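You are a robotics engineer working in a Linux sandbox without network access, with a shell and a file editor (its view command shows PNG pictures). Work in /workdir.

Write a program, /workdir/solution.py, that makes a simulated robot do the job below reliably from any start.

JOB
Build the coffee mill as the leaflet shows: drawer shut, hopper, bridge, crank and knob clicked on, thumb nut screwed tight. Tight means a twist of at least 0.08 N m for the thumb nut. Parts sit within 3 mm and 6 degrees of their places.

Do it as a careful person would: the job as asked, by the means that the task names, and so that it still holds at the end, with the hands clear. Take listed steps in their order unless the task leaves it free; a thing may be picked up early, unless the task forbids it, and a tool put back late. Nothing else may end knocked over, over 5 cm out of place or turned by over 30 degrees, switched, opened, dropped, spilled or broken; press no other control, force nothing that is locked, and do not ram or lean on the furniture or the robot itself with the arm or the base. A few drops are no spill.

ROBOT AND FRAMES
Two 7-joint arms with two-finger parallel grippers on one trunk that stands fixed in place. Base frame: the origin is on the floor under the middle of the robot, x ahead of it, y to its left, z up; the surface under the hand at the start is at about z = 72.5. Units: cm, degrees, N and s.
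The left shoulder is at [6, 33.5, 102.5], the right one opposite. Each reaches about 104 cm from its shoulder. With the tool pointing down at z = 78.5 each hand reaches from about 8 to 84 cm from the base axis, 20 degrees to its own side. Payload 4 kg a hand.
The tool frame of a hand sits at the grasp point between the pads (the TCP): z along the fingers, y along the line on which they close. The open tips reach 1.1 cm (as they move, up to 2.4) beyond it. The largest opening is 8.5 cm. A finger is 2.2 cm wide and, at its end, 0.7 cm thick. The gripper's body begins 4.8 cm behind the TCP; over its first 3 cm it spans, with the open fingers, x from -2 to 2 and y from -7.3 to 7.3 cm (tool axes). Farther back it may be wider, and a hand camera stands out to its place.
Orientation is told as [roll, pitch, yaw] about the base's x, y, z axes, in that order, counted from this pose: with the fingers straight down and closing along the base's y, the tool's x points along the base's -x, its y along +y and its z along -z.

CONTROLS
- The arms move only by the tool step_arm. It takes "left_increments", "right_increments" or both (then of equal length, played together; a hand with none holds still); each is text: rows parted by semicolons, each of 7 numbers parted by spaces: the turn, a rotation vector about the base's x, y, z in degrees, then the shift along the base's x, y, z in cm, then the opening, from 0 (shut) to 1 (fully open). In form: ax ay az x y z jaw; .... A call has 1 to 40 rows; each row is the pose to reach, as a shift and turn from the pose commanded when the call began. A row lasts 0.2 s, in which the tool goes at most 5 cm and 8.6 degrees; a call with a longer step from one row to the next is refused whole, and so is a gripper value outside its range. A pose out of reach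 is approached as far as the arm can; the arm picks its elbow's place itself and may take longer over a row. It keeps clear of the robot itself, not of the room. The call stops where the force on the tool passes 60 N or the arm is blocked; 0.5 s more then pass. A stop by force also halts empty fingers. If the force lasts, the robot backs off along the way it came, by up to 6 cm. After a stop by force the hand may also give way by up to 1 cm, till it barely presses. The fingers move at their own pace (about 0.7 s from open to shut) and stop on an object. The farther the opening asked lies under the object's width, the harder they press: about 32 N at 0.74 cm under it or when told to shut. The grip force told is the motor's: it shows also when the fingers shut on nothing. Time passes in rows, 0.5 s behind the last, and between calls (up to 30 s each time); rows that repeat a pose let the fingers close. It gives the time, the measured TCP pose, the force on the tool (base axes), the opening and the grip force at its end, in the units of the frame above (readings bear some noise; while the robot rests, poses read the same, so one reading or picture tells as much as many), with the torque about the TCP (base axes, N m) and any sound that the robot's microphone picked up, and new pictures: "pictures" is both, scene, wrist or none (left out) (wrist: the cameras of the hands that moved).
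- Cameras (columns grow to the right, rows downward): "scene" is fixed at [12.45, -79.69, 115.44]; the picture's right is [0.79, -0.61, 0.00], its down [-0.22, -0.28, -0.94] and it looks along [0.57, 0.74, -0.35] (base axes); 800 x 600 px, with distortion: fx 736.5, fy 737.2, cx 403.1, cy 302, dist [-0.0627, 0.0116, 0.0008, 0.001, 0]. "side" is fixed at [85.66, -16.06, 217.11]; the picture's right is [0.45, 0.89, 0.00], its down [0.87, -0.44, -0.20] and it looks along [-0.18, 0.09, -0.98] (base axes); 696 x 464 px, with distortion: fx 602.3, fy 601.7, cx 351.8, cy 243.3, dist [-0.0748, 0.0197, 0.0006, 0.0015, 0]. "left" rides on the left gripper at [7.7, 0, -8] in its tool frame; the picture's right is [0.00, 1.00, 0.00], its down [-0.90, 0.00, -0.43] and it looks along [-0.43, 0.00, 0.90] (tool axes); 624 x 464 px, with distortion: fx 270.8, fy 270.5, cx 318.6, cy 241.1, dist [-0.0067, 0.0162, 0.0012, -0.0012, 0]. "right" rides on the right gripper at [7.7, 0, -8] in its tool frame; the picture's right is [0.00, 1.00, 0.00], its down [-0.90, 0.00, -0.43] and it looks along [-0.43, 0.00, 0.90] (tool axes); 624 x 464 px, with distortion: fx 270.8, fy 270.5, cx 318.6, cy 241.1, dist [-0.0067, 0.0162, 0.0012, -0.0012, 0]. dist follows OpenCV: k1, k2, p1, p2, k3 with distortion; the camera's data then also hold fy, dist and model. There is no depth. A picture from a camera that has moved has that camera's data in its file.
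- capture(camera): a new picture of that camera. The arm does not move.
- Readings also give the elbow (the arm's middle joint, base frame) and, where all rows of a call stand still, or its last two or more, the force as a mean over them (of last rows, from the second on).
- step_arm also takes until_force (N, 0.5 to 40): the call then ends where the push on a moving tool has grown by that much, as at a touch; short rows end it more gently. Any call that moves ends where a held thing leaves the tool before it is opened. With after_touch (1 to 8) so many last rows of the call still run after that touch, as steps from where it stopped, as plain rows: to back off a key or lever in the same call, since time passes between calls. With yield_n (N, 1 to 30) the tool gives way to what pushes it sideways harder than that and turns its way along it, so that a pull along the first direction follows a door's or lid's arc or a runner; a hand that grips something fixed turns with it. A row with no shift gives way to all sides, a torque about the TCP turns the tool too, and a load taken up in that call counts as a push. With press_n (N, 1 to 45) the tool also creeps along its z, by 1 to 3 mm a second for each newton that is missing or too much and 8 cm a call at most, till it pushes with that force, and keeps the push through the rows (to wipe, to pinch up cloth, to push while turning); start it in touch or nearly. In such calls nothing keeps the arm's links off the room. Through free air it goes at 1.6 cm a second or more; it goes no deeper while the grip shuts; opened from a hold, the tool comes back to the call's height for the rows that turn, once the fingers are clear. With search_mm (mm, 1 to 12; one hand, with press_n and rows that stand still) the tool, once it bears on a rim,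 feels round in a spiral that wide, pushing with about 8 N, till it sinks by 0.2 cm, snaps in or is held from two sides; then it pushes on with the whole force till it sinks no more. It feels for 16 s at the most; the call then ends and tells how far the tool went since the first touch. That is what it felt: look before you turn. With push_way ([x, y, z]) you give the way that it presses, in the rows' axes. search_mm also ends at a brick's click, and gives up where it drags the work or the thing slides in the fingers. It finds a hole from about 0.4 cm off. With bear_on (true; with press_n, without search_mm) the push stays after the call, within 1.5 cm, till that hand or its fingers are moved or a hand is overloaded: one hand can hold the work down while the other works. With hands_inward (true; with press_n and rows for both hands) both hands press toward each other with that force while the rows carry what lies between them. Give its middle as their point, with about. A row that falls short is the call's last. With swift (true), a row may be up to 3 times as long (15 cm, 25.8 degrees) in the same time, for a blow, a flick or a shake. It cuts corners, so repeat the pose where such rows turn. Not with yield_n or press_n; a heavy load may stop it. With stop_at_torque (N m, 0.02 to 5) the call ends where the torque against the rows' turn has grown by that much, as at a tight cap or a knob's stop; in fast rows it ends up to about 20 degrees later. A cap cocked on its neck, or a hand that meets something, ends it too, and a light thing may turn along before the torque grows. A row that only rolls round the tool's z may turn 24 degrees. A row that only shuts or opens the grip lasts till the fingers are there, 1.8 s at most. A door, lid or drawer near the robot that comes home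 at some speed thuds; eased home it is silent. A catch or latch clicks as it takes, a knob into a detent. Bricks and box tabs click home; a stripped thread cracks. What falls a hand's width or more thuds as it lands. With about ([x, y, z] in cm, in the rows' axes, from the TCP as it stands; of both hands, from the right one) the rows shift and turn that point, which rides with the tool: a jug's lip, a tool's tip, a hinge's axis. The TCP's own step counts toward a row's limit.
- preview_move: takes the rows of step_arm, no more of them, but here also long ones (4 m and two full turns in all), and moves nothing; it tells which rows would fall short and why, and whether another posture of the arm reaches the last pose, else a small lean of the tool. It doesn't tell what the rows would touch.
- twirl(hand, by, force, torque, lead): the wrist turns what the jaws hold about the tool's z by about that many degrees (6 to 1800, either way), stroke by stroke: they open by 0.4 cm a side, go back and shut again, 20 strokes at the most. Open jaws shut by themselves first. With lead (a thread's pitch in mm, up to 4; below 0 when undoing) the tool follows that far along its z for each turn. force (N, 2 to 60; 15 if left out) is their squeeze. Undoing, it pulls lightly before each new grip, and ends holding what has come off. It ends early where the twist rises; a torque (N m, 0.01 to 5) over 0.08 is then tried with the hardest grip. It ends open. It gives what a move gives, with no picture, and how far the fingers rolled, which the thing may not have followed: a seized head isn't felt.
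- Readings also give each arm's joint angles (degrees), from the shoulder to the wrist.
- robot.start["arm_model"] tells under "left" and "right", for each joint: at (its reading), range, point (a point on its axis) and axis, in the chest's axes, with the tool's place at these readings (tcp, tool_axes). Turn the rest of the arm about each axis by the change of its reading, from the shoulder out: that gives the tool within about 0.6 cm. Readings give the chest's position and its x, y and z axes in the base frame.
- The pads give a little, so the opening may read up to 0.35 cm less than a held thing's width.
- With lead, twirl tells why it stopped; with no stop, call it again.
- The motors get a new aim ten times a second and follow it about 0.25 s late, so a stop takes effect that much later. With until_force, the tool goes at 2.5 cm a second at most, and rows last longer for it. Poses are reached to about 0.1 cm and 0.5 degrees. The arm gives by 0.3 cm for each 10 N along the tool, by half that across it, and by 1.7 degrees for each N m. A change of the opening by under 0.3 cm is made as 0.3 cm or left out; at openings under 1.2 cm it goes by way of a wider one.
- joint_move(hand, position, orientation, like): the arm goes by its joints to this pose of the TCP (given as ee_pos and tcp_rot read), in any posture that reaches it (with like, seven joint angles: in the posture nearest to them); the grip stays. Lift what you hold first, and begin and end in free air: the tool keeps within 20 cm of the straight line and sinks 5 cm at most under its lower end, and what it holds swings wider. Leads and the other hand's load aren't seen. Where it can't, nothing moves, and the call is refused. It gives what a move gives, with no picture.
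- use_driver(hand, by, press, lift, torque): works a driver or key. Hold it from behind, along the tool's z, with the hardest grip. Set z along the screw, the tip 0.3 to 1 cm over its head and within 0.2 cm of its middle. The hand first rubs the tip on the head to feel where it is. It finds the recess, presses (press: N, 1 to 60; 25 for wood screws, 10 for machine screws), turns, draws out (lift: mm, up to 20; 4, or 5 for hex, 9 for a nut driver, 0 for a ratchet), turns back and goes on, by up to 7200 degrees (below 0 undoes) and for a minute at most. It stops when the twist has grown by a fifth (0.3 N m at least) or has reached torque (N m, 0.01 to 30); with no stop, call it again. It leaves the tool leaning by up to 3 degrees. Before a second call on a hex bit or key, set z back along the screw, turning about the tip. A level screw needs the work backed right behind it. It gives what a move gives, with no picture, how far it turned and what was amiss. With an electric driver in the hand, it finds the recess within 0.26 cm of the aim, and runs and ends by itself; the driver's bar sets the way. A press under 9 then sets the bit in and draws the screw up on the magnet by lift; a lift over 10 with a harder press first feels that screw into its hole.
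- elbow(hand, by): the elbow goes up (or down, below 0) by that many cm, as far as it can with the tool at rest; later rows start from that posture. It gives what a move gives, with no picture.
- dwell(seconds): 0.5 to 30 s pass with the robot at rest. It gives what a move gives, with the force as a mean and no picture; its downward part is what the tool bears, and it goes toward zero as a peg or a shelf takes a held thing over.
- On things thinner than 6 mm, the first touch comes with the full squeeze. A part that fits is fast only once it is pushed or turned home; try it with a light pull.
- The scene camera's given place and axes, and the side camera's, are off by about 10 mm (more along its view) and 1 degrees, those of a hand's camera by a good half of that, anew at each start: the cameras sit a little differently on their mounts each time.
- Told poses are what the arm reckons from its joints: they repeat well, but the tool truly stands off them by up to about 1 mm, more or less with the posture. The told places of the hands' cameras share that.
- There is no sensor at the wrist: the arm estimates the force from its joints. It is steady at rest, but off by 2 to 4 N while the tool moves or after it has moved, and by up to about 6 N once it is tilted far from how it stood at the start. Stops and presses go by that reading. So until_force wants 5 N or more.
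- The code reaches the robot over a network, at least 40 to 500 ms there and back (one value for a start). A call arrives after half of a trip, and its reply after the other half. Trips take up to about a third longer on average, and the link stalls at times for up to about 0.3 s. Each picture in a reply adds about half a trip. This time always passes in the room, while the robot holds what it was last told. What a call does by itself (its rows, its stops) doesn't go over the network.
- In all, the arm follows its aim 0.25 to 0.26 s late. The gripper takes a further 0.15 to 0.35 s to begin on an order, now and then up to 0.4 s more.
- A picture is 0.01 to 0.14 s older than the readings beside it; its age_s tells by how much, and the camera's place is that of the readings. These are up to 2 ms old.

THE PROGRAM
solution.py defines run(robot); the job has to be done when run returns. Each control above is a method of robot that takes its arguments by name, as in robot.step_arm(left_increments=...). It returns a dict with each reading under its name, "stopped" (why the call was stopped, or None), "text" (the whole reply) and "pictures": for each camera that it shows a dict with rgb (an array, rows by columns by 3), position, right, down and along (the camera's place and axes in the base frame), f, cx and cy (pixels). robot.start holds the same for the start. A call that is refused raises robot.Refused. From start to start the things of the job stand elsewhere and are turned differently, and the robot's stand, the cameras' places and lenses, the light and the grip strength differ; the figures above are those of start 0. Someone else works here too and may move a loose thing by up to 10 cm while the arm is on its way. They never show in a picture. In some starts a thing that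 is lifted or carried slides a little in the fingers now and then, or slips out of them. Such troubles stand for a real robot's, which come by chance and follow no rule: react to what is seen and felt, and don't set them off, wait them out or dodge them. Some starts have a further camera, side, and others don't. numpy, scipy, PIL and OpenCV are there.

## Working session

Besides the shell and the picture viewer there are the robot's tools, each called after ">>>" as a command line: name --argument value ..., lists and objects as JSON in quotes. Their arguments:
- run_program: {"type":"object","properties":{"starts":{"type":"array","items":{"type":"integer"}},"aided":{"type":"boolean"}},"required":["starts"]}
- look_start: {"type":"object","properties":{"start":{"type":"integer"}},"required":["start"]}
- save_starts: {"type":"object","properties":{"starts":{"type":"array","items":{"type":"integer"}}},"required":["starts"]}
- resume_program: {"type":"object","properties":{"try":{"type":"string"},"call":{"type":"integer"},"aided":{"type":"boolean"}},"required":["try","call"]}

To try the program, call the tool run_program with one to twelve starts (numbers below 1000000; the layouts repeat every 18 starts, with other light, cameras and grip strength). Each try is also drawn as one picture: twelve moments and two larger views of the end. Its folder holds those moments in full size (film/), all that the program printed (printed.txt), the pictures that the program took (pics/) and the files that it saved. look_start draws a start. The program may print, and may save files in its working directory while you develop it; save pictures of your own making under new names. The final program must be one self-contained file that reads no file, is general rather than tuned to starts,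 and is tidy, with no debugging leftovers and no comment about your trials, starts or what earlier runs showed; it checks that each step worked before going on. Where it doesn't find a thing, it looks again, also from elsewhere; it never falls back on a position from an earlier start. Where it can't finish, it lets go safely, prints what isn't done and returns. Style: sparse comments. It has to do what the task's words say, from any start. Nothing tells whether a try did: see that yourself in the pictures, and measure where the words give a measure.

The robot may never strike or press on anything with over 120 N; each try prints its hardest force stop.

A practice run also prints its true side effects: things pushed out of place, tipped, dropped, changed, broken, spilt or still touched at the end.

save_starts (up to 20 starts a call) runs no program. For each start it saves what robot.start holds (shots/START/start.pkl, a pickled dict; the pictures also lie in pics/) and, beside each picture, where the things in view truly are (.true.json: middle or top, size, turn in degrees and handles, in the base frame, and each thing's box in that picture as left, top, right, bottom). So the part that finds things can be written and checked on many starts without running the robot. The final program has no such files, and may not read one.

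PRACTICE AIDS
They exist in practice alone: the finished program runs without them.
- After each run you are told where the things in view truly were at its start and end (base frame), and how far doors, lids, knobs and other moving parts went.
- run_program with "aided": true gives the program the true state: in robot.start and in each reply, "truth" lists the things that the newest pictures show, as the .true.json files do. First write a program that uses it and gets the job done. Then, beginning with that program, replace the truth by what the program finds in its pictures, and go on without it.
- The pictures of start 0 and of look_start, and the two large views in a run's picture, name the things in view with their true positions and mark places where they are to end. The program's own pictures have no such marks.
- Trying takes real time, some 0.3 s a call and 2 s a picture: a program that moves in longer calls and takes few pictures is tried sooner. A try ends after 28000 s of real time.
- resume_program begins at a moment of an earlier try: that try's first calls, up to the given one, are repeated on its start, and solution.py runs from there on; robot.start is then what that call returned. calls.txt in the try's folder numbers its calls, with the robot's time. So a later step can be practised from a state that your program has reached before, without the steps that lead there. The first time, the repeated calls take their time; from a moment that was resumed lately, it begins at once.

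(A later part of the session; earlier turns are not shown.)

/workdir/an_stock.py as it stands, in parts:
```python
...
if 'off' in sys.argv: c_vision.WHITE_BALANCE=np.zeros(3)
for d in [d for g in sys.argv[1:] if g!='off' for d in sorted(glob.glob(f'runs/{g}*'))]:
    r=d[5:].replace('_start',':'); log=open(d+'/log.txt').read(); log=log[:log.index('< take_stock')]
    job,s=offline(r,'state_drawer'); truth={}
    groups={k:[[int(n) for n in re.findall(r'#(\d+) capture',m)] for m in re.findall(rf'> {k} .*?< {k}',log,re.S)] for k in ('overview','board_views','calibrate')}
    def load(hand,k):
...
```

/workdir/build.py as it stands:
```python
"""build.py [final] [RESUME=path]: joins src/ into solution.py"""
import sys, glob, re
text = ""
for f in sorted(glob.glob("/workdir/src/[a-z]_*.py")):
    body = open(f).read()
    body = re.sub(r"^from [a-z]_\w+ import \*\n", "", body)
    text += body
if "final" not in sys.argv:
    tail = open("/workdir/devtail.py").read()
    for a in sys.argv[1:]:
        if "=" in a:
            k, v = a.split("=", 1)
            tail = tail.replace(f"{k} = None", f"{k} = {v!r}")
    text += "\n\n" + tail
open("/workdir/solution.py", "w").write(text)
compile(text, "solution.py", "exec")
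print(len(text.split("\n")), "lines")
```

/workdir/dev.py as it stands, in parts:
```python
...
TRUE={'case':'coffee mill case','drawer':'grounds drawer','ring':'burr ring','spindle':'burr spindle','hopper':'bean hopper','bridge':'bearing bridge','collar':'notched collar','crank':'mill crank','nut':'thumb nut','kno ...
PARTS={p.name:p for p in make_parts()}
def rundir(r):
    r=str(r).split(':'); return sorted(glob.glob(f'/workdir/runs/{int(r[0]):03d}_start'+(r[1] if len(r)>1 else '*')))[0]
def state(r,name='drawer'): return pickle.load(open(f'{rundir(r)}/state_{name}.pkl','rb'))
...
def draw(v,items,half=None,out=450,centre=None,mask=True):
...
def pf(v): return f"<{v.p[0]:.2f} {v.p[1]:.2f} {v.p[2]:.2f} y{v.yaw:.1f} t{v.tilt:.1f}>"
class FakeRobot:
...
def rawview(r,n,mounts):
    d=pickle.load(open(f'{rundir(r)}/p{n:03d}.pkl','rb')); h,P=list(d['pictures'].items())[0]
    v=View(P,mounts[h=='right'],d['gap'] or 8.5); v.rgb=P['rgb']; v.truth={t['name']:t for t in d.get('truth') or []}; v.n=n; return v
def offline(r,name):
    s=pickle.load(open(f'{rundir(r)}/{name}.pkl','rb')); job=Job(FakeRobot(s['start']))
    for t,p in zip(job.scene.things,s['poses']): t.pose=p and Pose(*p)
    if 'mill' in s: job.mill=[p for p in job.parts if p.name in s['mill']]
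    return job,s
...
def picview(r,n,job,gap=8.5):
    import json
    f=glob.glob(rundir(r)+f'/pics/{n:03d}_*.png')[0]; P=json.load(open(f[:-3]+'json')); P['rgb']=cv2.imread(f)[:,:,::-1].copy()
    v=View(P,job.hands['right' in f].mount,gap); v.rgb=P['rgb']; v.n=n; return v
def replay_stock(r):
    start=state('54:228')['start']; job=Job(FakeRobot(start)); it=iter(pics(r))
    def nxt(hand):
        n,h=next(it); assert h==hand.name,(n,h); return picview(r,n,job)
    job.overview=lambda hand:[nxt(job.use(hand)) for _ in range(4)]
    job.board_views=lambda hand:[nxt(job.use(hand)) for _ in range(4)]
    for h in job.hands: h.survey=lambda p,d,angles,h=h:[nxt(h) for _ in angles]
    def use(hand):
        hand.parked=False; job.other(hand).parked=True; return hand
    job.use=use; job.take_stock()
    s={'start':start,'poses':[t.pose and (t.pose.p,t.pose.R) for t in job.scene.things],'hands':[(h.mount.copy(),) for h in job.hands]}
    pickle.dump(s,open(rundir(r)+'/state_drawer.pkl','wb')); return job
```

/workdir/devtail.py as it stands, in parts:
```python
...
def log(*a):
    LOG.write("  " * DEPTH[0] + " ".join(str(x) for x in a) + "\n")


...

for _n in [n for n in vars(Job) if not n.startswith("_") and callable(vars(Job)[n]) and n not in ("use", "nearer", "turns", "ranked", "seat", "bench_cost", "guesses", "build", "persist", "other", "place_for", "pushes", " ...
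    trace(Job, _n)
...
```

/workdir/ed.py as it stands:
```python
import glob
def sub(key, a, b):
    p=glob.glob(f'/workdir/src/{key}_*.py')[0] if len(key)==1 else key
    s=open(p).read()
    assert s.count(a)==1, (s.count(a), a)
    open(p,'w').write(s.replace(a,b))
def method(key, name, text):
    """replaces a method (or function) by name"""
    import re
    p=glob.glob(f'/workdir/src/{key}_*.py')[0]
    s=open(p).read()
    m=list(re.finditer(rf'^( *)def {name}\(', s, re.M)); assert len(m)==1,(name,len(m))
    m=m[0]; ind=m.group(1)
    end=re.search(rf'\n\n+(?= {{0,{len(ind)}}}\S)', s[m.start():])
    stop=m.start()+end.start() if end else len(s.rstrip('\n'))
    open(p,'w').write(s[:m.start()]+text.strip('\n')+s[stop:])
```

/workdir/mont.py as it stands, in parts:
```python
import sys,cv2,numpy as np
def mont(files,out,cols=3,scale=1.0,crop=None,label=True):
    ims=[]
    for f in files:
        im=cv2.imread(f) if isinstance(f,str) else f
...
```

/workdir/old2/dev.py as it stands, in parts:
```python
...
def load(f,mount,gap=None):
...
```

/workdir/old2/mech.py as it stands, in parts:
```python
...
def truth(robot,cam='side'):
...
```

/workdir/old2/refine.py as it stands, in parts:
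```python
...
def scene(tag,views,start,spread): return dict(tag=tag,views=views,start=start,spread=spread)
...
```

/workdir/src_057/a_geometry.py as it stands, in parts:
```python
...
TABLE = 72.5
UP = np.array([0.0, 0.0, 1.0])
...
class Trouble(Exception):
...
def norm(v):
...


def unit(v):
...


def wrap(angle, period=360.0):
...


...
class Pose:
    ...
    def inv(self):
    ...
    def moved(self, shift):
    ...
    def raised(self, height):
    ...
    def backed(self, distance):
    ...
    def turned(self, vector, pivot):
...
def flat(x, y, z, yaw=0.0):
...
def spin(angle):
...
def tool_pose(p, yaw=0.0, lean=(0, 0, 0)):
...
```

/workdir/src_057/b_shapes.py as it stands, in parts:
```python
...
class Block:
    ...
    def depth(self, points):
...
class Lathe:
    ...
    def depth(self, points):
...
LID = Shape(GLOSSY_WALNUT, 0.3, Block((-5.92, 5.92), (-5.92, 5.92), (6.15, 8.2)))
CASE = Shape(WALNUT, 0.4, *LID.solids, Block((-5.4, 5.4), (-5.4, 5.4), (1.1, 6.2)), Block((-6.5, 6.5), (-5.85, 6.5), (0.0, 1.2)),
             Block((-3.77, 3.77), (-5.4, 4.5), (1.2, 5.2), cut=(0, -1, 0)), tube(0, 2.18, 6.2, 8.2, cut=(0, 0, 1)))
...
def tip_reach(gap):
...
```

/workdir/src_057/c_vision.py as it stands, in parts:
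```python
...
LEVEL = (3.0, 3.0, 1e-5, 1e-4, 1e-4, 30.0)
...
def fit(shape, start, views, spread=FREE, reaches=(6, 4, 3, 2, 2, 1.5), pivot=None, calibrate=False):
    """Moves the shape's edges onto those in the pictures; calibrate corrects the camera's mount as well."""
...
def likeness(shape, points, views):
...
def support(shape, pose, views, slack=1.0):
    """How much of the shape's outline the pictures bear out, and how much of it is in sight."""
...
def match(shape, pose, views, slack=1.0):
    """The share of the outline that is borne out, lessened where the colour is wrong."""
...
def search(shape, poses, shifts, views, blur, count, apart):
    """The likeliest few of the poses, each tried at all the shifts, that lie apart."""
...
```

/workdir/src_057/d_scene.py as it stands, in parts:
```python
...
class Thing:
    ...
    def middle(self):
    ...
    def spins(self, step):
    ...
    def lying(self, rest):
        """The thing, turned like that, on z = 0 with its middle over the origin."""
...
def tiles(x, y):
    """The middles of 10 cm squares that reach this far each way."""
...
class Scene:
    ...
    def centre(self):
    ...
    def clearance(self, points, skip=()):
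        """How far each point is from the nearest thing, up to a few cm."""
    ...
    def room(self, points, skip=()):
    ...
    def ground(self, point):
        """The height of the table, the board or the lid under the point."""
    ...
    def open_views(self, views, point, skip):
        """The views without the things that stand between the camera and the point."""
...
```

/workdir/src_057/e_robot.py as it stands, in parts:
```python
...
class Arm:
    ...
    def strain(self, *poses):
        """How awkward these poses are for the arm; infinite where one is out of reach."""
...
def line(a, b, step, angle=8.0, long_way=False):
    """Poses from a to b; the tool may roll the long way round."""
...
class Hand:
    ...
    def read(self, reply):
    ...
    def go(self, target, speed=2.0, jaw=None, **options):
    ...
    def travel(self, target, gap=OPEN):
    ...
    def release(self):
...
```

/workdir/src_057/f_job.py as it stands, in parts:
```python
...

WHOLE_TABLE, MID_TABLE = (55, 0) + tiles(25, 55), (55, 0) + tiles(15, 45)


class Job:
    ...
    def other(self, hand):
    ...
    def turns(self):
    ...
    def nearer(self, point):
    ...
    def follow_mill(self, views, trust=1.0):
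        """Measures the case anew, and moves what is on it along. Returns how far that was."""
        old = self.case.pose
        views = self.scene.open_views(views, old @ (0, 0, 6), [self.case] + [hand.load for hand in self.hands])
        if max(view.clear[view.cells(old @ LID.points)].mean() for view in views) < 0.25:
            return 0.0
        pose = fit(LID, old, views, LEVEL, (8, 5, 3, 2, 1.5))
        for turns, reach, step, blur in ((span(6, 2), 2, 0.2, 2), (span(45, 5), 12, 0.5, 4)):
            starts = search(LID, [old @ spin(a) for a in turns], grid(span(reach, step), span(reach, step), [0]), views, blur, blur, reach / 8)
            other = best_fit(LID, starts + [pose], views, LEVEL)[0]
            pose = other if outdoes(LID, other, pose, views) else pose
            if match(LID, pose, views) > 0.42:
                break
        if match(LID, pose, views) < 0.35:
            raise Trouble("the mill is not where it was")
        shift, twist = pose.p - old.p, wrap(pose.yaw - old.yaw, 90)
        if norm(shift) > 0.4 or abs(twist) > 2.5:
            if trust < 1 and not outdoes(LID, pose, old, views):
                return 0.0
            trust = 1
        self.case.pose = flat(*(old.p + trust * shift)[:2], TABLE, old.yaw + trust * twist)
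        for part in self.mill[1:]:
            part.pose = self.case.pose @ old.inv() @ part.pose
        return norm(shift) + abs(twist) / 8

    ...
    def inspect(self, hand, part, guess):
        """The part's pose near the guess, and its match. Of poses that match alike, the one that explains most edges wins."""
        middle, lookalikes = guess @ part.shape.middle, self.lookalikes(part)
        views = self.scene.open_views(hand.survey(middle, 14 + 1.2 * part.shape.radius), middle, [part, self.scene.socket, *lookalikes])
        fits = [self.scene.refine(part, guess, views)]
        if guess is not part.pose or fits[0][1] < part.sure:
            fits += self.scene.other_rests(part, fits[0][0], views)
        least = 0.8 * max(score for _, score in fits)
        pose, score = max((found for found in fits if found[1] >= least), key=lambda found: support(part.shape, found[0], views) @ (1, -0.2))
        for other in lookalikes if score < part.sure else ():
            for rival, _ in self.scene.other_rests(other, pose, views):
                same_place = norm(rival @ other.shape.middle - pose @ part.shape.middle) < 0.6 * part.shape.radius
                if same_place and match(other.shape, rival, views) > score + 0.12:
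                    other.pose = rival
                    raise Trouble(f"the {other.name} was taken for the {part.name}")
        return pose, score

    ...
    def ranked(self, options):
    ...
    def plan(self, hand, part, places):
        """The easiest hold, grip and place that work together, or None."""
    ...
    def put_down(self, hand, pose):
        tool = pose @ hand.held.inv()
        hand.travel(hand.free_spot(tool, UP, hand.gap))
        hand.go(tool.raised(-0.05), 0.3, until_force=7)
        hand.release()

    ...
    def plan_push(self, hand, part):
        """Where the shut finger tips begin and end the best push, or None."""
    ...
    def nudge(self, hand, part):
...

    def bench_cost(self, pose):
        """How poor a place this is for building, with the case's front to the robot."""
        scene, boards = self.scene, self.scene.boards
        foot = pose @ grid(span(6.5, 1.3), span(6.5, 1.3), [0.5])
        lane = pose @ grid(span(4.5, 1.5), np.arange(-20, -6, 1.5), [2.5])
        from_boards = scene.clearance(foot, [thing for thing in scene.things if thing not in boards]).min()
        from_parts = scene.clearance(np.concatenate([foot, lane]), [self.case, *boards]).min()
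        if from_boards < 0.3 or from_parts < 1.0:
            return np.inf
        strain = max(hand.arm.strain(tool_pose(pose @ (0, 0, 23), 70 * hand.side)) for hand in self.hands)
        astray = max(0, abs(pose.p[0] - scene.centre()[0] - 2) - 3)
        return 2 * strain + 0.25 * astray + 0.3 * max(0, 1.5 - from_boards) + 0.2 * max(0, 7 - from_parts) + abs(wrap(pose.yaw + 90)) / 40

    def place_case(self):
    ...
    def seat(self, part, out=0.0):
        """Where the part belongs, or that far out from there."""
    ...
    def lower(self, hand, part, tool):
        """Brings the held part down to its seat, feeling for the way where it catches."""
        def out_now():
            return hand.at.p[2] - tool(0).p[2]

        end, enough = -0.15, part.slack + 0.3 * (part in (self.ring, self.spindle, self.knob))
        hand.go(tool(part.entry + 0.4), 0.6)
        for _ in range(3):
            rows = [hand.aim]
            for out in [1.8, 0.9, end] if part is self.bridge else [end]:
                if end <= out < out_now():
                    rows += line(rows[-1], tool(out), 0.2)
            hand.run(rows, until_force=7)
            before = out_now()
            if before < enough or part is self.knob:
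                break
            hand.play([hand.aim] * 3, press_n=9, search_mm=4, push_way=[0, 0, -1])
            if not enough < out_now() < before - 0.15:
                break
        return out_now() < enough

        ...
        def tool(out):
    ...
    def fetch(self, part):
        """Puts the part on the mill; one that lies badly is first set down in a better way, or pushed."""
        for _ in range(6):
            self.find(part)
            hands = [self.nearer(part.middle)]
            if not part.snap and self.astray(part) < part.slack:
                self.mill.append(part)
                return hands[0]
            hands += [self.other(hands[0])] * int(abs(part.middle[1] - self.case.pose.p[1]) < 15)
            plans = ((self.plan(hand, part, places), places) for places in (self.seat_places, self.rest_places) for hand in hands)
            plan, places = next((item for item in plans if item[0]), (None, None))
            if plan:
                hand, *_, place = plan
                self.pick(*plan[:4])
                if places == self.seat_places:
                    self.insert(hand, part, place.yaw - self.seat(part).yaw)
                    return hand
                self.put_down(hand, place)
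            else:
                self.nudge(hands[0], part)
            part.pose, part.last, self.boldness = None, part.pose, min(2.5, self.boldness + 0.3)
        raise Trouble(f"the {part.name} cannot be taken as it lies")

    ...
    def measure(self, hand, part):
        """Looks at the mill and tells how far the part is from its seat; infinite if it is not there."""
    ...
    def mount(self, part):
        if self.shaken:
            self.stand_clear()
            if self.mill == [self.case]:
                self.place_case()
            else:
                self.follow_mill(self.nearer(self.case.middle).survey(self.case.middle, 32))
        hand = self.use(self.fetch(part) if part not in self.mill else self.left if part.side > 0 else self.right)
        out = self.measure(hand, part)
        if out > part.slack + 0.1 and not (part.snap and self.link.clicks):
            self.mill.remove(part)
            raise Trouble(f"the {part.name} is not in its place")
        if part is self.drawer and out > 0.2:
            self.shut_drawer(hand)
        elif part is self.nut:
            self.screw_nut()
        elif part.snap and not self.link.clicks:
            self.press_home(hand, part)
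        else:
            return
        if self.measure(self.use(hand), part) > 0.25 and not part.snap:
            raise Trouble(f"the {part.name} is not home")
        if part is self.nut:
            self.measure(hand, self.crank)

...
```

View /workdir/o.png

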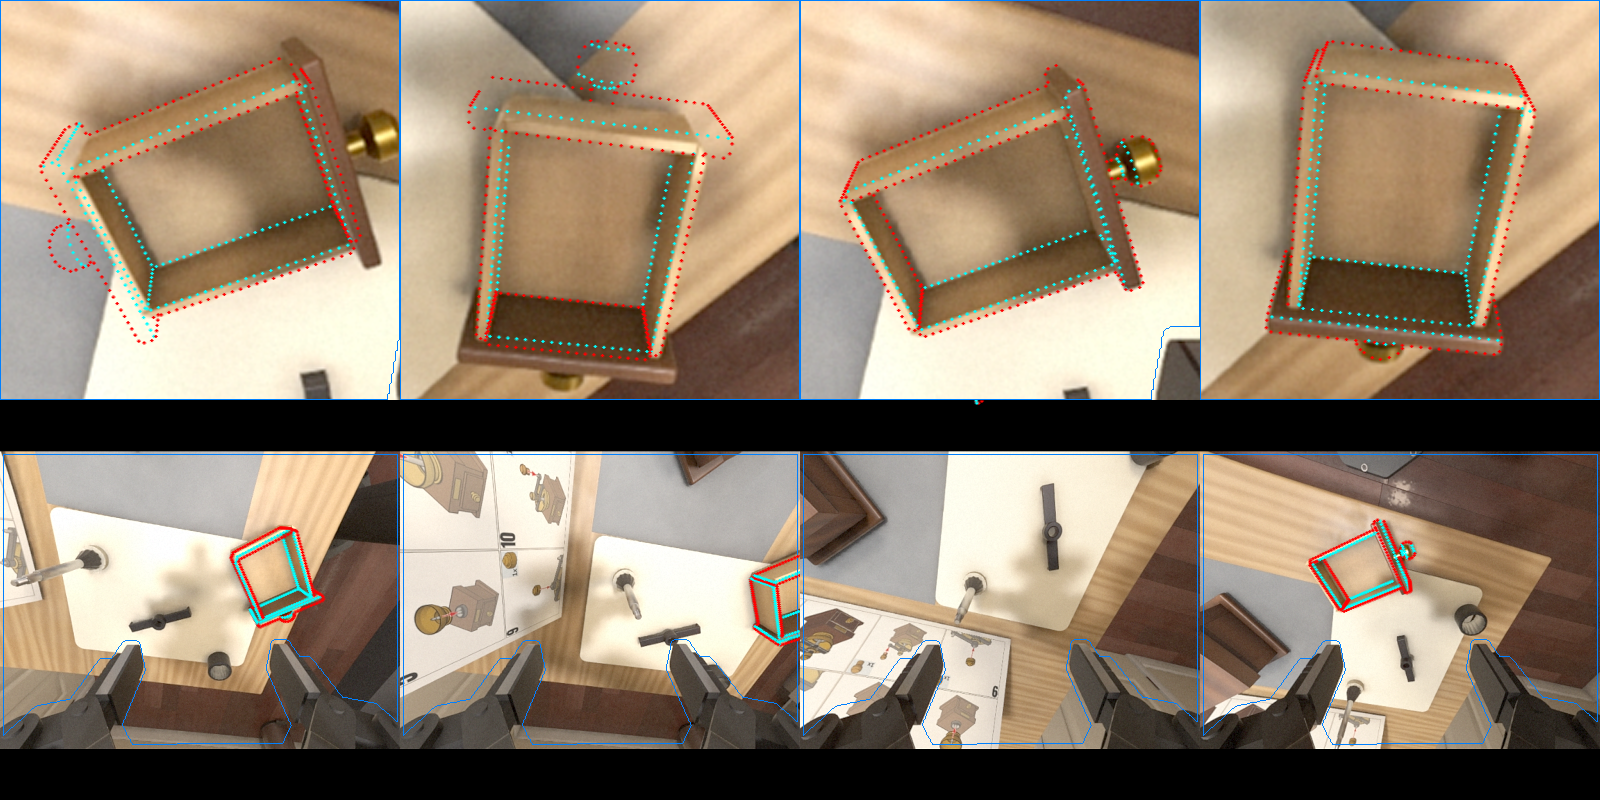

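```bash
cd /workdir && cat > t9.py <<'EOF'
from dev import *
r='59:407'
job,s=offline(r,'state_drawer')
for h,m in zip(job.hands,s['hands']): h.mount[:]=m[0]
ims=[]
for n in (425,427,434,436,440,442,444,447,462,464,466,489):
    v=picview(r,n,job); im=cv2.resize(v.rgb[:,:,::-1],(400,297)); cv2.putText(im,f'{n} {v.tool.p.round(0)}',(5,20),0,0.55,(0,0,255),2); ims.append(im)
cv2.imwrite('o.png',np.vstack([np.hstack(ims[k:k+4]) for k in (0,4,8)]))
EOF
OMP_NUM_THREADS=1 python t9.py
```

```text
(no output)
```

View /workdir/o.png

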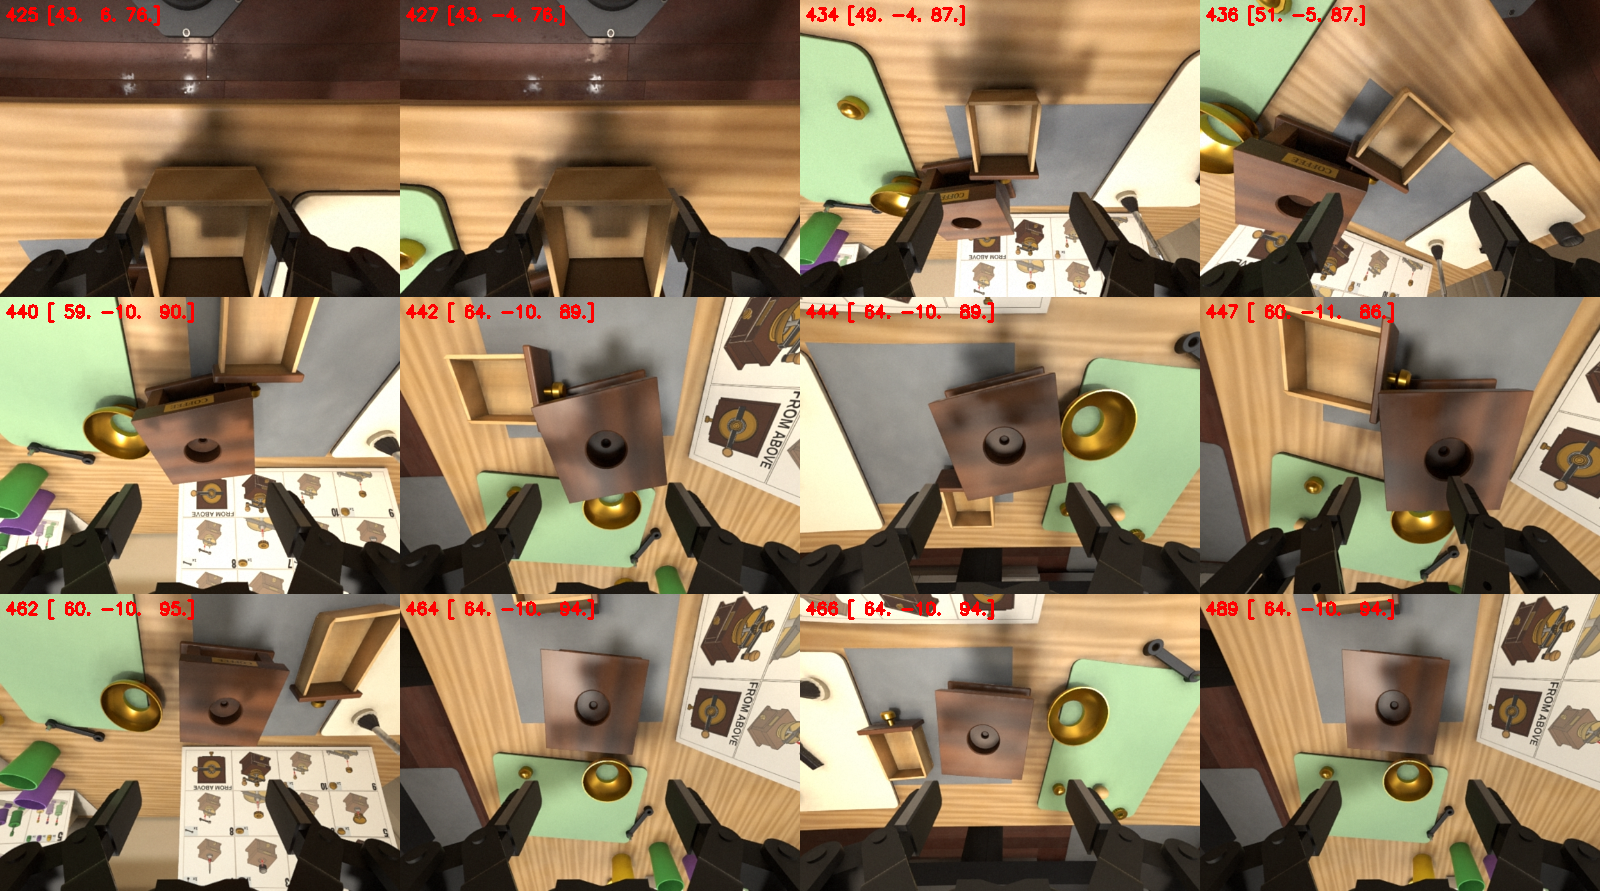

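```bash
cd /workdir && cat > t9.py <<'EOF'
from dev import *
r='59:407'
job,s=offline(r,'state_drawer')
for h,m in zip(job.hands,s['hands']): h.mount[:]=m[0]
job.case.pose=flat(57.8,-4.26,TABLE,-90)
job.drawer.pose=job.seat(job.drawer,4.5); job.mill.append(job.drawer)
class H:
    def __init__(s,ns): s.ns=ns
    def survey(s,*a): return [picview(r,n,job) for n in s.ns]
print(job.measure(H((434,436)),job.drawer),pf(job.case.pose),pf(job.drawer.pose))
job.mill.remove(job.drawer)
print(job.follow_mill(H((440,442,444)).survey()),pf(job.case.pose))
vs=H((462,464,466)).survey()
old=job.case.pose
try: print(job.follow_mill(vs),pf(job.case.pose))
except Trouble as e: print(e)
ms=job.scene.open_views(vs,old@(0,0,6),[job.case])
t=fit(LID,flat(62.7,-7.3,TABLE,-96),vs,LEVEL,(8,5,3,2,1.5)); print(pf(t),match(LID,t,vs),match(LID,t,ms),support(LID,t,ms),likeness(LID,t@LID.inside,ms))
cv2.imwrite('o.png',np.hstack([draw(v,[(LID,t)],half=312,out=500) for v in ms]))
EOF
OMP_NUM_THREADS=1 python t9.py
```

```text
inf <63.85 -9.99 72.50 y-77.8 t0.0> <58.65 -11.44 73.70 y-77.8 t0.0>
0.3362850995434683 <64.11 -10.12 72.50 y-77.4 t0.0>
5.290373389731332 <62.79 -7.39 72.50 y-95.5 t0.0>
<62.79 -7.39 72.50 y-95.5 t0.0> 0.6911580844641624 0.6911580844641624 [367.77 524.1 ] 1.0
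```

View /workdir/o.png

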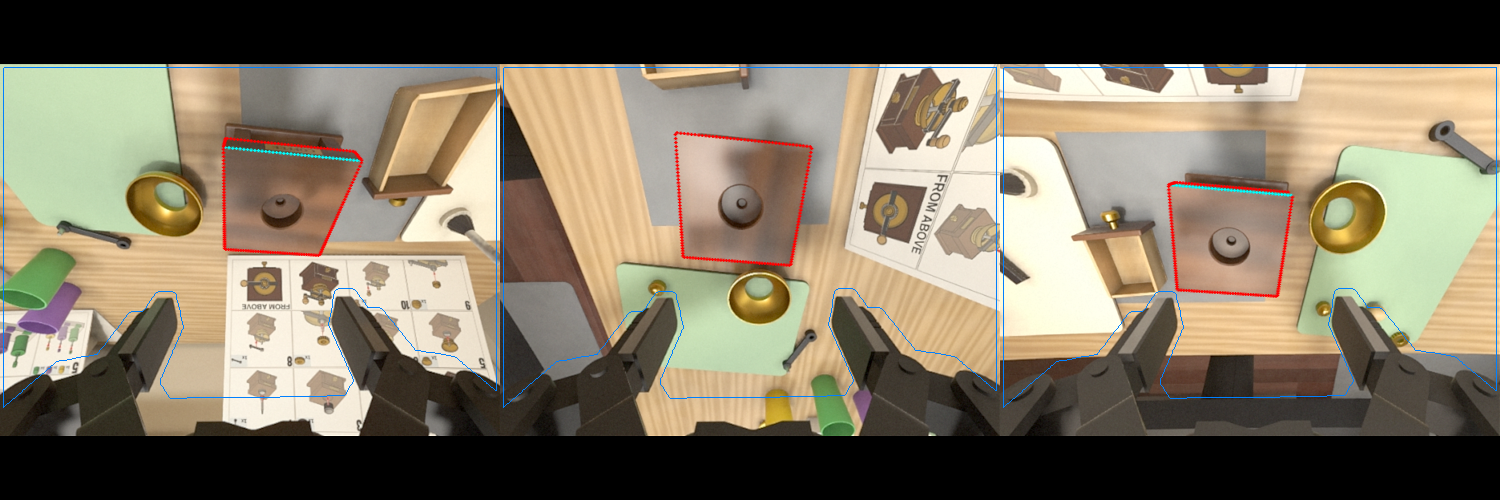

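```bash
cd /workdir && python - <<'EOF'
from ed import *
sub('f','''        if guess is not part.pose or fits[0][1] < part.sure:''','''        if guess is not part.pose or fits[0][1] < part.sure or part.period == 360 or self.shaken:''')
sub('f','''        old = self.case.pose
        views = self.scene.open_views(views, old''','''        old = self.case.pose = flat(*self.case.pose.p[:2], TABLE, self.case.pose.yaw)
        views = self.scene.open_views(views, old''')
sub('f','''        hand.go(tool.raised(-0.05), 0.3, until_force=7)
        hand.release()''','''        for _ in range(3):
            hand.go(tool.raised(-0.05), 0.3, until_force=7)
            if hand.at.p[2] < tool.p[2] + 1.0:
                return hand.release()
        raise Trouble(f"there is something under the {hand.load.name}")''')
sub('f','''        out = self.measure(hand, part)
        if out > part.slack + 0.1 and not (part.snap and self.link.clicks):
            self.mill.remove(part)
''','''        left_at, out = part.pose, self.measure(hand, part)
        if out > part.slack + 0.1 and not (part.snap and self.link.clicks):
            self.mill.remove(part)
            part.pose = left_at
''')
EOF
cat > an_reach.py <<'EOF'
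from dev import *
r,name=sys.argv[1],sys.argv[2]; N=int(sys.argv[3]); rng=np.random.default_rng(int(sys.argv[4]) if len(sys.argv)>4 else 0)
job,s=offline(r,'state_'+name); part=getattr(job,name); sc=job.scene; c=job.case.pose
res=[];t0=time.time()
while len(res)<N:
    rest=part.rests[rng.integers(min(2,len(part.rests)))]
    xy=rng.uniform(-12,12,2); p=c@(*xy,0)
    if max(abs(xy))<6.5: continue
    pose=flat(*p[:2],sc.ground((*p[:2],TABLE+.5)),rng.uniform(0,360))@part.lying(rest)
    pts=pose@part.shape.points[::3]
    if sc.room(pts+0.1*UP,[part]).min()<-0.1 or sc.clearance(pts,[t for t in sc.things if t not in job.mill]).min()>1.2: continue
    part.pose=pose; t=time.time()
    hands=[job.nearer(part.middle)]; hands+=[job.other(hands[0])]*int(abs(part.middle[1]-c.p[1])<15)
    kind=next((k for k,pl in (('seat',job.seat_places),('rest',job.rest_places)) for h in hands if job.plan(h,part,pl)),None)
    if not kind: kind=next((f'push{i}' for i,h in enumerate(hands) if job.plan_push(h,part)),'NONE')
    res.append(kind)
    if kind not in('seat',): print(kind,xy.round(1),rest,round(time.time()-t,1),flush=True)
print(name,{k:res.count(k) for k in set(res)},round(time.time()-t0))
EOF
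(OMP_NUM_THREADS=1 timeout 400 python an_reach.py 57:301 nut 40 > a1.txt &) ; OMP_NUM_THREADS=1 timeout 400 python an_reach.py 57:301 knob 40; sleep 5; cat a1.txt
```

```text
rest [-9.   4.1] (0, 78, 0) 8.4
push0 [-5.5  8.7] (0, 78, 0) 19.4
push0 [ 5.2 -8. ] (0, 78, 0) 19.1
push1 [-4.3 -7.5] (0, 78, 0) 38.5
push0 [8.9 3.2] (0, 78, 0) 11.4
push0 [5.9 8.4] (0, 78, 0) 18.5
push1 [-4.1 -7.8] (0, 78, 0) 39.7
NONE [ 8.2 -0.3] (0, 78, 0) 42.9
push0 [-2.7 -8. ] (0, 78, 0) 19.7
push0 [6.6 7.9] (0, 78, 0) 19.7
push0 [ 5.3 -8.5] (0, 78, 0) 18.5
push0 [-5.6  8.7] (0, 78, 0) 15.6
push0 [-1.7 -8.7] (0, 78, 0) 17.2
knob {'seat': 27, 'push0': 9, 'NONE': 1, 'rest': 1, 'push1': 2} 313
push0 [ 4.1 -7.2] (0, 90, 0) 28.8
rest [ 8.7 -6.1] (0, 90, 0) 13.9
push0 [4.9 7.7] (0, 0, 0) 26.6
push0 [-0.6  8.7] (0, 90, 0) 17.5
push0 [ 2.1 -9.1] (0, 90, 0) 19.8
NONE [4.4 7.8] (0, 0, 0) 47.5
NONE [-2.5 -7.1] (0, 90, 0) 45.8
push0 [-5.8 -8.3] (0, 90, 0) 21.6
push0 [-7.6 -4.9] (0, 90, 0) 22.5
rest [8.4 3.6] (0, 90, 0) 20.0
```

```bash
cd /workdir && cat src/a_geometry.py; cat hook_toss.py hook_rec.py; cat a1.txt | tail -5
```

```text
"""Builds the coffee mill. Parts are found by matching their outlines in the hand cameras' pictures."""
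import contextlib
import copy
import itertools
from dataclasses import dataclass
from functools import lru_cache

import cv2
import numpy as np
from scipy.spatial.transform import Rotation

TABLE = 72.5
UP = np.array([0.0, 0.0, 1.0])
TOOL_DOWN = np.diag([-1.0, 1.0, -1.0])


class Trouble(Exception):
    pass


class Slip(Trouble):
    pass


# ---------------------------------------------------------------- geometry

def turn(vector):
    return cv2.Rodrigues(np.radians(np.asarray(vector, float)))[0]


def turn_of(matrix):
    return np.degrees(Rotation.from_matrix(matrix).as_rotvec())


def norm(v):
    return np.linalg.norm(v, axis=-1)


def unit(v):
    return np.asarray(v, float) / max(norm(v), 1e-9)


def wrap(angle, period=360.0):
    return (angle + period / 2) % period - period / 2


def swing(a, b):
    """The shortest turn that takes direction a to direction b."""
    axis = np.cross(a, b)
    return unit(axis) * np.degrees(np.arctan2(norm(axis), a @ b))


def grid(*axes):
    return np.stack(np.meshgrid(*axes, indexing="ij"), -1).reshape(-1, len(axes))


def span(reach, step):
    return np.arange(-round(reach / step), round(reach / step) + 1) * step


class Pose:
    def __init__(self, p=(0, 0, 0), R=None):
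        self.p = np.array(p, float)
        self.R = np.eye(3) if R is None else np.array(R, float)

    def __matmul__(self, other):
        if isinstance(other, Pose):
            return Pose(self.p + self.R @ other.p, self.R @ other.R)
        return np.asarray(other, float) @ self.R.T + self.p

    def inv(self):
        return Pose(-self.R.T @ self.p, self.R.T)

    def moved(self, shift):
        return Pose(self.p + shift, self.R)

    def raised(self, height):
        return self.moved(UP * height)

    def backed(self, distance):
        return self.moved(-distance * self.R[:, 2])

    def turned(self, vector, pivot):
        return Pose(pivot, turn(vector)) @ self.moved(-np.asarray(pivot, float))

    @property
    def yaw(self):
        return np.degrees(np.arctan2(self.R[1, 0] - self.R[0, 1], self.R[0, 0] + self.R[1, 1]))

    @property
    def tilt(self):
        return np.degrees(np.arccos(np.clip(self.R[2, 2], -1, 1)))


def flat(x, y, z, yaw=0.0):
    return Pose((x, y, z), turn((0, 0, yaw)))


def spin(angle):
    return flat(0, 0, 0, angle)


def tool_pose(p, yaw=0.0, lean=(0, 0, 0)):
    return Pose(p, turn(lean) @ turn((0, 0, yaw)) @ TOOL_DOWN)
def setup(job):
    rng = np.random.default_rng(int(abs(job.left.at.p[0] * 1000 + job.right.at.p[1] * 777)) + SEED)
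    real, tossed = Job.fetch, set()

    def fetch(self, part):
        if part.name not in tossed and part.name in TOSS:
            tossed.add(part.name)
            want = 180 if rng.random() < UPSIDE and len(part.rests) > 2 else 90
            def places(part, hold, grip):
                spot = Pose(self.scene.free_ground(part))
                out = []
                for _ in range(150):
                    a = rng.choice([90, 270]) if part.period and want == 90 else rng.uniform(0, 360)
                    tilt = rng.uniform(60, 180)
                    out.append((abs(tilt - want) / 8 + 0.3 * (lift := rng.uniform(0, 5)), [spot.raised(lift) @ spin(rng.uniform(0, 360)) @ part.lying(spin(a + 90) @ (tilt, 0, 0))]))
                return out
            for _ in range(3):
                self.find(part)
                if abs(part.pose.tilt - want) < 42:
                    break
                hand = self.nearer(part.middle)
                plan = self.plan(hand, part, places)
                if plan:
                    self.pick(*plan[:4])
                    self.put_down(hand, plan[4])
                part.pose, part.last = None, part.pose
            log("DROPPED", part.name, want)
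        return real(self, part)
    Job.fetch = fetch


globals().update(SEED=0, UPSIDE=0.5, TOSS="ring hopper bridge collar crank nut")
setup(job)
Job.persist = lambda self, step, *a, tries=3, _p=Job.persist: _p(self, step, *a, tries=tries)
job.build()
real_insert, real_put, count = Job.insert, Job.put_down, {"insert": 0, "put": 0}
def insert(self, hand, part, angle, real=real_insert, count=count):
    count["insert"] += 1
    if count["insert"] <= 2:
        hand.travel(hand.aim.moved(np.array([0, -4, 6])))
        count["put"] = 1 if count["insert"] == 1 else 3
        raise Trouble("forced")
    return real(self, hand, part, angle)
def put_down(self, hand, pose, real=real_put, count=count):
    if count["put"]:
        count["put"] -= 1
        raise Trouble("forced put")
    return real(self, hand, pose)
Job.insert, Job.put_down = insert, put_down
job.link.clicks = 0
job.persist(job.mount, job.drawer)
count["insert"] = 0
job.persist(job.mount, job.ring)
job.stand_clear()
push0 [-7.6 -4.9] (0, 90, 0) 22.5
rest [8.4 3.6] (0, 90, 0) 20.0
rest [-0.8  7.9] (0, 90, 0) 14.8
rest [-7.8  6.3] (0, 90, 0) 11.4
nut {'rest': 4, 'push0': 6, 'NONE': 2, 'seat': 28} 343
```

```bash
cd /workdir && python - <<'EOF'
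from ed import *
method('f','nudge','''
    def shoves(self, part):
        """Costs, frames and lengths of pushes along the frame's x that take the mill away from a part at its foot."""
        case = self.case.pose
        mill, points = np.concatenate([thing.pose @ thing.shape.points[::3] for thing in self.mill]), part.pose @ part.shape.points[::4]
        for angle, length in itertools.product(self.case.spins(90), (3, 5, 8, 12)):
            way = (case @ spin(angle)).R[:, 0]
            now, *later = (self.scene.clearance(mill + d * way, self.mill).min() for d in range(length + 2))
            before, after = (min(4.5, -CASE.depth(case.inv() @ (points - d * way)).max()) for d in (0, length))
            if min(later) > min(now, 0.3) - 0.05 and after > before + 1 and part.middle[2] < TABLE + 7.5:
                yield 0.1 * length - after + 2 * self.reach_cost(case.moved(length * way)), case @ spin(angle), length

    def plan_shove(self, part):
        """The hand, and where its finger tips begin and end the best push on the mill's wall, or None."""
        for _, frame, length in self.ranked(self.shoves(part)):
            way = frame.R[:, 0]
            wall = 6.15 if way @ self.case.pose.R[:, 1] > 0.5 else 5.4
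            for lean, yaw, hand in itertools.product((30, 45, 18), (0, 180), self.turns()):
                touch = (frame @ tool_pose((-wall - 1.3, 0, 4.6), yaw, (0, -lean, 0))).backed(tip_reach(SPREAD))
                first, last = touch.moved(-way), touch.moved((length + 0.3) * way)
                if (all(hand.room(tool, SPREAD) > 0.05 for tool in [touch] + line(first.backed(7), first, 1))
                        and all(hand.room(tool, SPREAD, self.mill) > 0.1 for tool in line(touch, last, 1))
                        and hand.arm.strain(first.backed(6), last) < 2.6):
                    return hand, first, last
        return None

    def push(self, hand, first, last, gap, force):
        self.use(hand).travel(first.backed(6), gap)
        if not hand.go(first, 0.7, until_force=8):
            hand.go(last, 0.4, until_force=force)
            hand.go(hand.aim.moved(0.8 * unit(first.p - last.p)))
        hand.go(hand.aim.backed(6))

    def make_room(self, hands, part):
        """Pushes the part into the open, or else the mill away from it."""
        for hand in hands:
            if push := self.plan_push(hand, part):
                return self.push(hand, *push, 0.0, 8)
        shove = self.plan_shove(part)
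        if not shove:
            raise Trouble(f"the {part.name} cannot be reached")
        hand, first, last = shove
        self.push(hand, first, last, SPREAD, 16)
        for thing in self.mill:
            thing.pose = thing.pose.moved(max(0, norm(hand.aim.p - first.backed(6).p) - 0.5) * unit(last.p - first.p))
        self.follow_mill(hand.survey(self.case.middle, 26))
''')
sub('f','self.nudge(hands[0], part)','self.make_room(hands, part)')
sub('f','''    def bench_cost(self, pose):''','''    def reach_cost(self, pose):
        return max(hand.arm.strain(tool_pose(pose @ (0, 0, 23), 70 * hand.side)) for hand in self.hands)

    def bench_cost(self, pose):''')
sub('f','''        strain = max(hand.arm.strain(tool_pose(pose @ (0, 0, 23), 70 * hand.side)) for hand in self.hands)
        astray = max(0, abs(pose.p[0] - scene.centre()[0] - 2) - 3)
        return 2 * strain + 0.25 * astray + 0.3 * max(0, 1.5 - from_boards) + 0.2 * max(0, 7 - from_parts) + abs(wrap(pose.yaw + 90)) / 40''',
'''        astray = max(0, abs(pose.p[0] - scene.centre()[0] - 2) - 3)
        crowded = 0.3 * max(0, 1.5 - from_boards) + 0.2 * max(0, 7 - from_parts)
        return 2 * self.reach_cost(pose) + 0.25 * astray + crowded + abs(wrap(pose.yaw + 90)) / 40''')
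sub('f','''WHOLE_TABLE, MID_TABLE = (55, 0) + tiles(25, 55), (55, 0) + tiles(15, 45)
''','''WHOLE_TABLE, MID_TABLE = (55, 0) + tiles(25, 55), (55, 0) + tiles(15, 45)
SPREAD = 7.4  # the gap of fingers that push the mill along
''')
sub('devtail.py','"place_for", "pushes",','"place_for", "pushes", "shoves", "reach_cost", "lookalikes",')
EOF
cat > an_shove.py <<'EOF'
from dev import *
for r in sys.argv[1:]:
  for name in ('nut','knob','spindle'):
    rng=np.random.default_rng(0)
    job,s=offline(r,'state_'+name); part=getattr(job,name); sc=job.scene; c=job.case.pose
    res=[];t0=time.time()
    while len(res)<20:
        rest=part.rests[rng.integers(min(2,len(part.rests)))]
        xy=rng.uniform(-12,12,2); p=c@(*xy,0)
        if max(abs(xy))<6.5: continue
        pose=flat(*p[:2],sc.ground((*p[:2],TABLE+.5)),rng.uniform(0,360))@part.lying(rest)
        pts=pose@part.shape.points[::3]
        if sc.room(pts+0.1*UP,[part]).min()<-0.1 or sc.clearance(pts,[t for t in sc.things if t not in job.mill]).min()>0.8: continue
        part.pose=pose
        p=job.plan_shove(part)
        res.append(f'{xy.round(0).astype(int)}'+(f'{p[0].name[0]}{(c.R.T@(p[2].p-p[1].p))[:2].round(0).astype(int)}' if p else 'NONE'))
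    print(r,name,pf(c),round(time.time()-t0),' '.join(res).replace('  ',' ').replace('[ ','['),flush=True)
EOF
OMP_NUM_THREADS=1 python an_shove.py 57:301 57:313
```

```text
57:301 nut <49.82 0.96 72.50 y-89.9 t0.0> 8 [4 -7]l[0 6] [5 -8]l[0 6] [-4 -7]l[0 6] [-8 4]l[4 0] [6 8]r[-9 0] [5 8]r[-9 0] [4 8]r[-9 0] [8 1]r[-6 0] [-4 -8]l[0 6] [-4 -8]l[0 6] [-2 -7]l[0 6] [-6 8]NONE [-8 2]l[4 0] [8 0]r[-6 0] [-3 -8]l[0 6] [-2 8]NONE [8 4]r[-6 0] [-8 -5]l[0 9] [7 8]r[-9 0] [-8 -7]l[0 6]
57:301 knob <49.82 0.96 72.50 y-89.9 t0.0> 8 [-9 4]l[4 0] [-6 9]NONE [-4 -8]l[0 6] [-6 9]l[4 0] [9 -6]r[-6 0] [5 -8]l[0 6] [-4 -7]l[0 6] [-8 -3]l[0 13] [8 2]r[-6 0] [1 -9]l[0 4] [6 8]r[-9 0] [2 -9]l[0 4] [8 1]r[-6 0] [-4 -8]l[0 6] [-4 -8]l[0 6] [8 4]r[-6 0] [-8 6]l[4 0] [-6 8]NONE [8 0]r[-6 0] [-6 -8]l[0 6]
57:301 spindle <49.74 0.78 72.50 y-89.9 t0.0> 8 [10 -3]r[-6 0] [5 10]r[-9 0] [9 12]r[-6 0] [-6 9]NONE [5 -8]r[-9 0] [10 1]r[-6 0] [-4 -7]NONE [5 -10]l[0 6] [10 -9]r[-6 0] [-8 4]NONE [1 -9]NONE [6 8]r[-9 0] [-1 9]r[-9 0] [-10 -3]l[0 13] [4 8]NONE [-4 -8]NONE [5 10]NONE [-8 2]NONE [8 0]l[0 13] [-3 -8]NONE
57:313 nut <61.90 -3.77 72.50 y-90.5 t0.0> 13 [4 -7]r[-9 0] [5 -8]r[-9 0] [-4 -7]l[6 0] [-8 4]l[4 0] [6 8]r[-9 0] [5 8]r[-9 0] [4 8]r[-9 0] [8 1]r[-6 0] [-4 -8]l[0 4] [-4 -8]l[0 4] [-2 -7]l[0 4] [-6 8]NONE [-8 2]l[4 0] [8 0]r[-6 0] [-3 -8]l[0 4] [-2 8]r[-13  0] [8 4]r[-6 0] [-8 -5]l[4 0] [7 8]r[-6 0] [-8 -7]l[4 0]
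57:313 knob <61.88 -3.74 72.50 y-90.4 t0.0> 12 [-9 4]l[4 0] [-6 9]l[6 0] [-4 -8]l[0 4] [-6 9]l[4 0] [9 -6]r[-6 0] [5 -8]r[-9 0] [-4 -7]l[6 0] [-8 -3]l[4 0] [8 2]r[-6 0] [1 -9]l[0 4] [6 8]r[-9 0] [2 -9]l[0 4] [8 1]r[-6 0] [-4 -8]l[0 4] [-4 -8]l[0 4] [8 4]r[-6 0] [-8 6]l[4 0] [-6 8]l[6 0] [8 0]r[-6 0] [-6 -8]l[6 0]
57:313 spindle <61.78 -3.98 72.50 y-90.7 t0.0> 12 [10 -3]r[-6 0] [5 10]r[-9 0] [9 12]r[-6 0] [-10  8]l[4 0] [5 -8]r[-9 0] [10 1]r[-6 0] [-4 -7]NONE [5 -10]r[-9 0] [10 -9]r[-6 0] [-8 4]NONE [1 -9]NONE [6 8]r[-9 0] [-1 9]r[-9 0] [-10 -3]l[4 0] [4 8]NONE [-4 -8]NONE [5 10]NONE [-8 2]NONE [8 0]l[0 13] [-3 -8]NONE
```

```bash
cd /workdir && cat > t10.py <<'EOF'
from dev import *
job,s=offline('57:301','state_nut'); part=job.nut; c=job.case.pose
part.pose=flat(*(c@(-2,8,0))[:2],TABLE)
for cost,frame,length in job.ranked(job.shoves(part)):
    way=frame.R[:,0]; print(round(cost,1),way,length)
    for lean, yaw, hand in itertools.product((30, 45, 18), (0, 180), job.hands):
        touch = (frame @ tool_pose((-5.4 - 1.3, 0, 4.6), yaw, (0, -lean, 0))).backed(tip_reach(SPREAD))
        first, last = touch.moved(-way), touch.moved((length + 0.3) * way)
        if length==3: print('  ',lean,yaw,hand.name,round(hand.room(touch,SPREAD),2),round(min(hand.room(t,SPREAD) for t in line(first.backed(7),first,1)),2),hand.arm.strain(first.backed(6),last))
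EOF
OMP_NUM_THREADS=1 python t10.py
```

```text
-3.3 [-1. -0.  0.] 5
-2.9 [-1. -0.  0.] 8
-2.4 [-1. -0.  0.] 12
-2.3 [-1. -0.  0.] 3
   30 0 left 0.18 0.85 inf
   30 0 right 0.18 0.85 inf
   30 180 left 0.18 0.85 inf
   30 180 right 0.18 0.85 inf
   45 0 left -0.35 -1.35 inf
   45 0 right -0.35 -1.35 inf
   45 180 left -0.35 -1.35 inf
   45 180 right -0.35 -1.35 inf
   18 0 left 0.05 0.74 1.6498070691214903
   18 0 right 0.05 0.74 2.2720310370916525
   18 180 left -0.11 0.67 1.4512263526479092
   18 180 right -0.11 0.67 2.0856376314019203
```

```bash
cd /workdir && python - <<'EOF'
from ed import *
sub('f','itertools.product((30, 45, 18), (0, 180), self.turns())','itertools.product((30, 45, 20), (0, 180), self.turns())')
sub('f','if (all(hand.room(tool, SPREAD) > 0.05 for','if (all(hand.room(tool, SPREAD) > 0 for')
EOF
tail -3 runs/059_start409/calls.txt; cat > t11.py <<'EOF'
from dev import *
r='59:409'
job=replay_stock(r); ref=state('57:301','nut')
job.case.pose=flat(49.8,0.78,TABLE,-90)
for p in job.parts[1:8]:
    p.pose=job.case.pose@Pose(p.seat); job.mill.append(p)
job.crank.pose=flat(*job.crank.pose.p,-90)
job.nut.pose=flat(42.2,-1.8,TABLE)
s={'n':605,'start':None,'poses':[t.pose and (t.pose.p,t.pose.R) for t in job.scene.things],'mill':[p.name for p in job.mill],'done':[p.name for p in job.mill[1:]],
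 'hands':[(h.mount.copy(),np.zeros(3),True,(np.array([36,42.*h.side,105.5]),tool_pose((0,0,0),70*h.side).R),8.5) for h in job.hands]}
s['start']=ref['start']
pickle.dump(s,open(rundir(r)+'/state_nut.pkl','wb'))
print(job.plan_shove(job.nut))
EOF
OMP_NUM_THREADS=1 python t11.py
cat > an_rests.py <<'EOF'
from dev import *
import re
for d in [d for g in sys.argv[1:] for d in sorted(glob.glob(f'runs/{g}*'))]:
    r=d[5:].replace('_start',':')
    try: log=open(d+'/log.txt').read()
    except: continue
    out=[]
    for name in list(PARTS)[1:]:
        m=re.search(rf'> inspect \w+ {name} .*?< inspect',log,re.S)
        try: job,s=offline(r,'state_'+name)
        except: continue
        part=getattr(job,name)
        if not m or not part.pose: continue
        for h,x in zip(job.hands,s['hands']): h.mount[:]=x[0]
        vs=[rawview(r,int(n),[h.mount for h in job.hands]) for n in re.findall(r'#(\d+) capture',m[0])]
        tr=vs[-1].truth.get(TRUE[name])
        if not tr or norm(part.middle-tr['centre'])>2: continue
        class H:
            def survey(s,*a): return vs
        job.shaken=True; g=part.pose
        for a in (0,180,90) if part.period==360 else (0,):
            part.pose=g.turned((0,0,a),g@((0,4.2,0) if name=='drawer' else part.shape.middle))
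            try: p,sc=job.inspect(H(),part,part.pose)
            except Trouble as e: out.append(f'{name}:{e}'); continue
            bad=norm(p@part.shape.middle-tr['centre'])>0.45 or abs(p.tilt-tr['tilt'])>8 or part.period==360 and abs(wrap(p.yaw-tr['yaw']))>5
            if bad: out.append(f'{name}{a} {pf(p)} {sc:.2f} true {tr["centre"]} y{tr["yaw"]} t{tr["tilt"]}')
    print(r,out,flush=True)
EOF
(OMP_NUM_THREADS=1 nohup python an_rests.py 057 054 052 > rests.txt 2>&1 &); python build.py RESUME=/workdir/runs/059_start409/state_nut.pkl
```

```text
603 1588.0 s capture
604 1618.8 s step_arm
605 1627.3 s joint_move
(<e_robot.Hand object at 0x7f23dec84ec0>, <a_geometry.Pose object at 0x7f23de84c6b0>, <a_geometry.Pose object at 0x7f23de84c590>)
1811 lines
```

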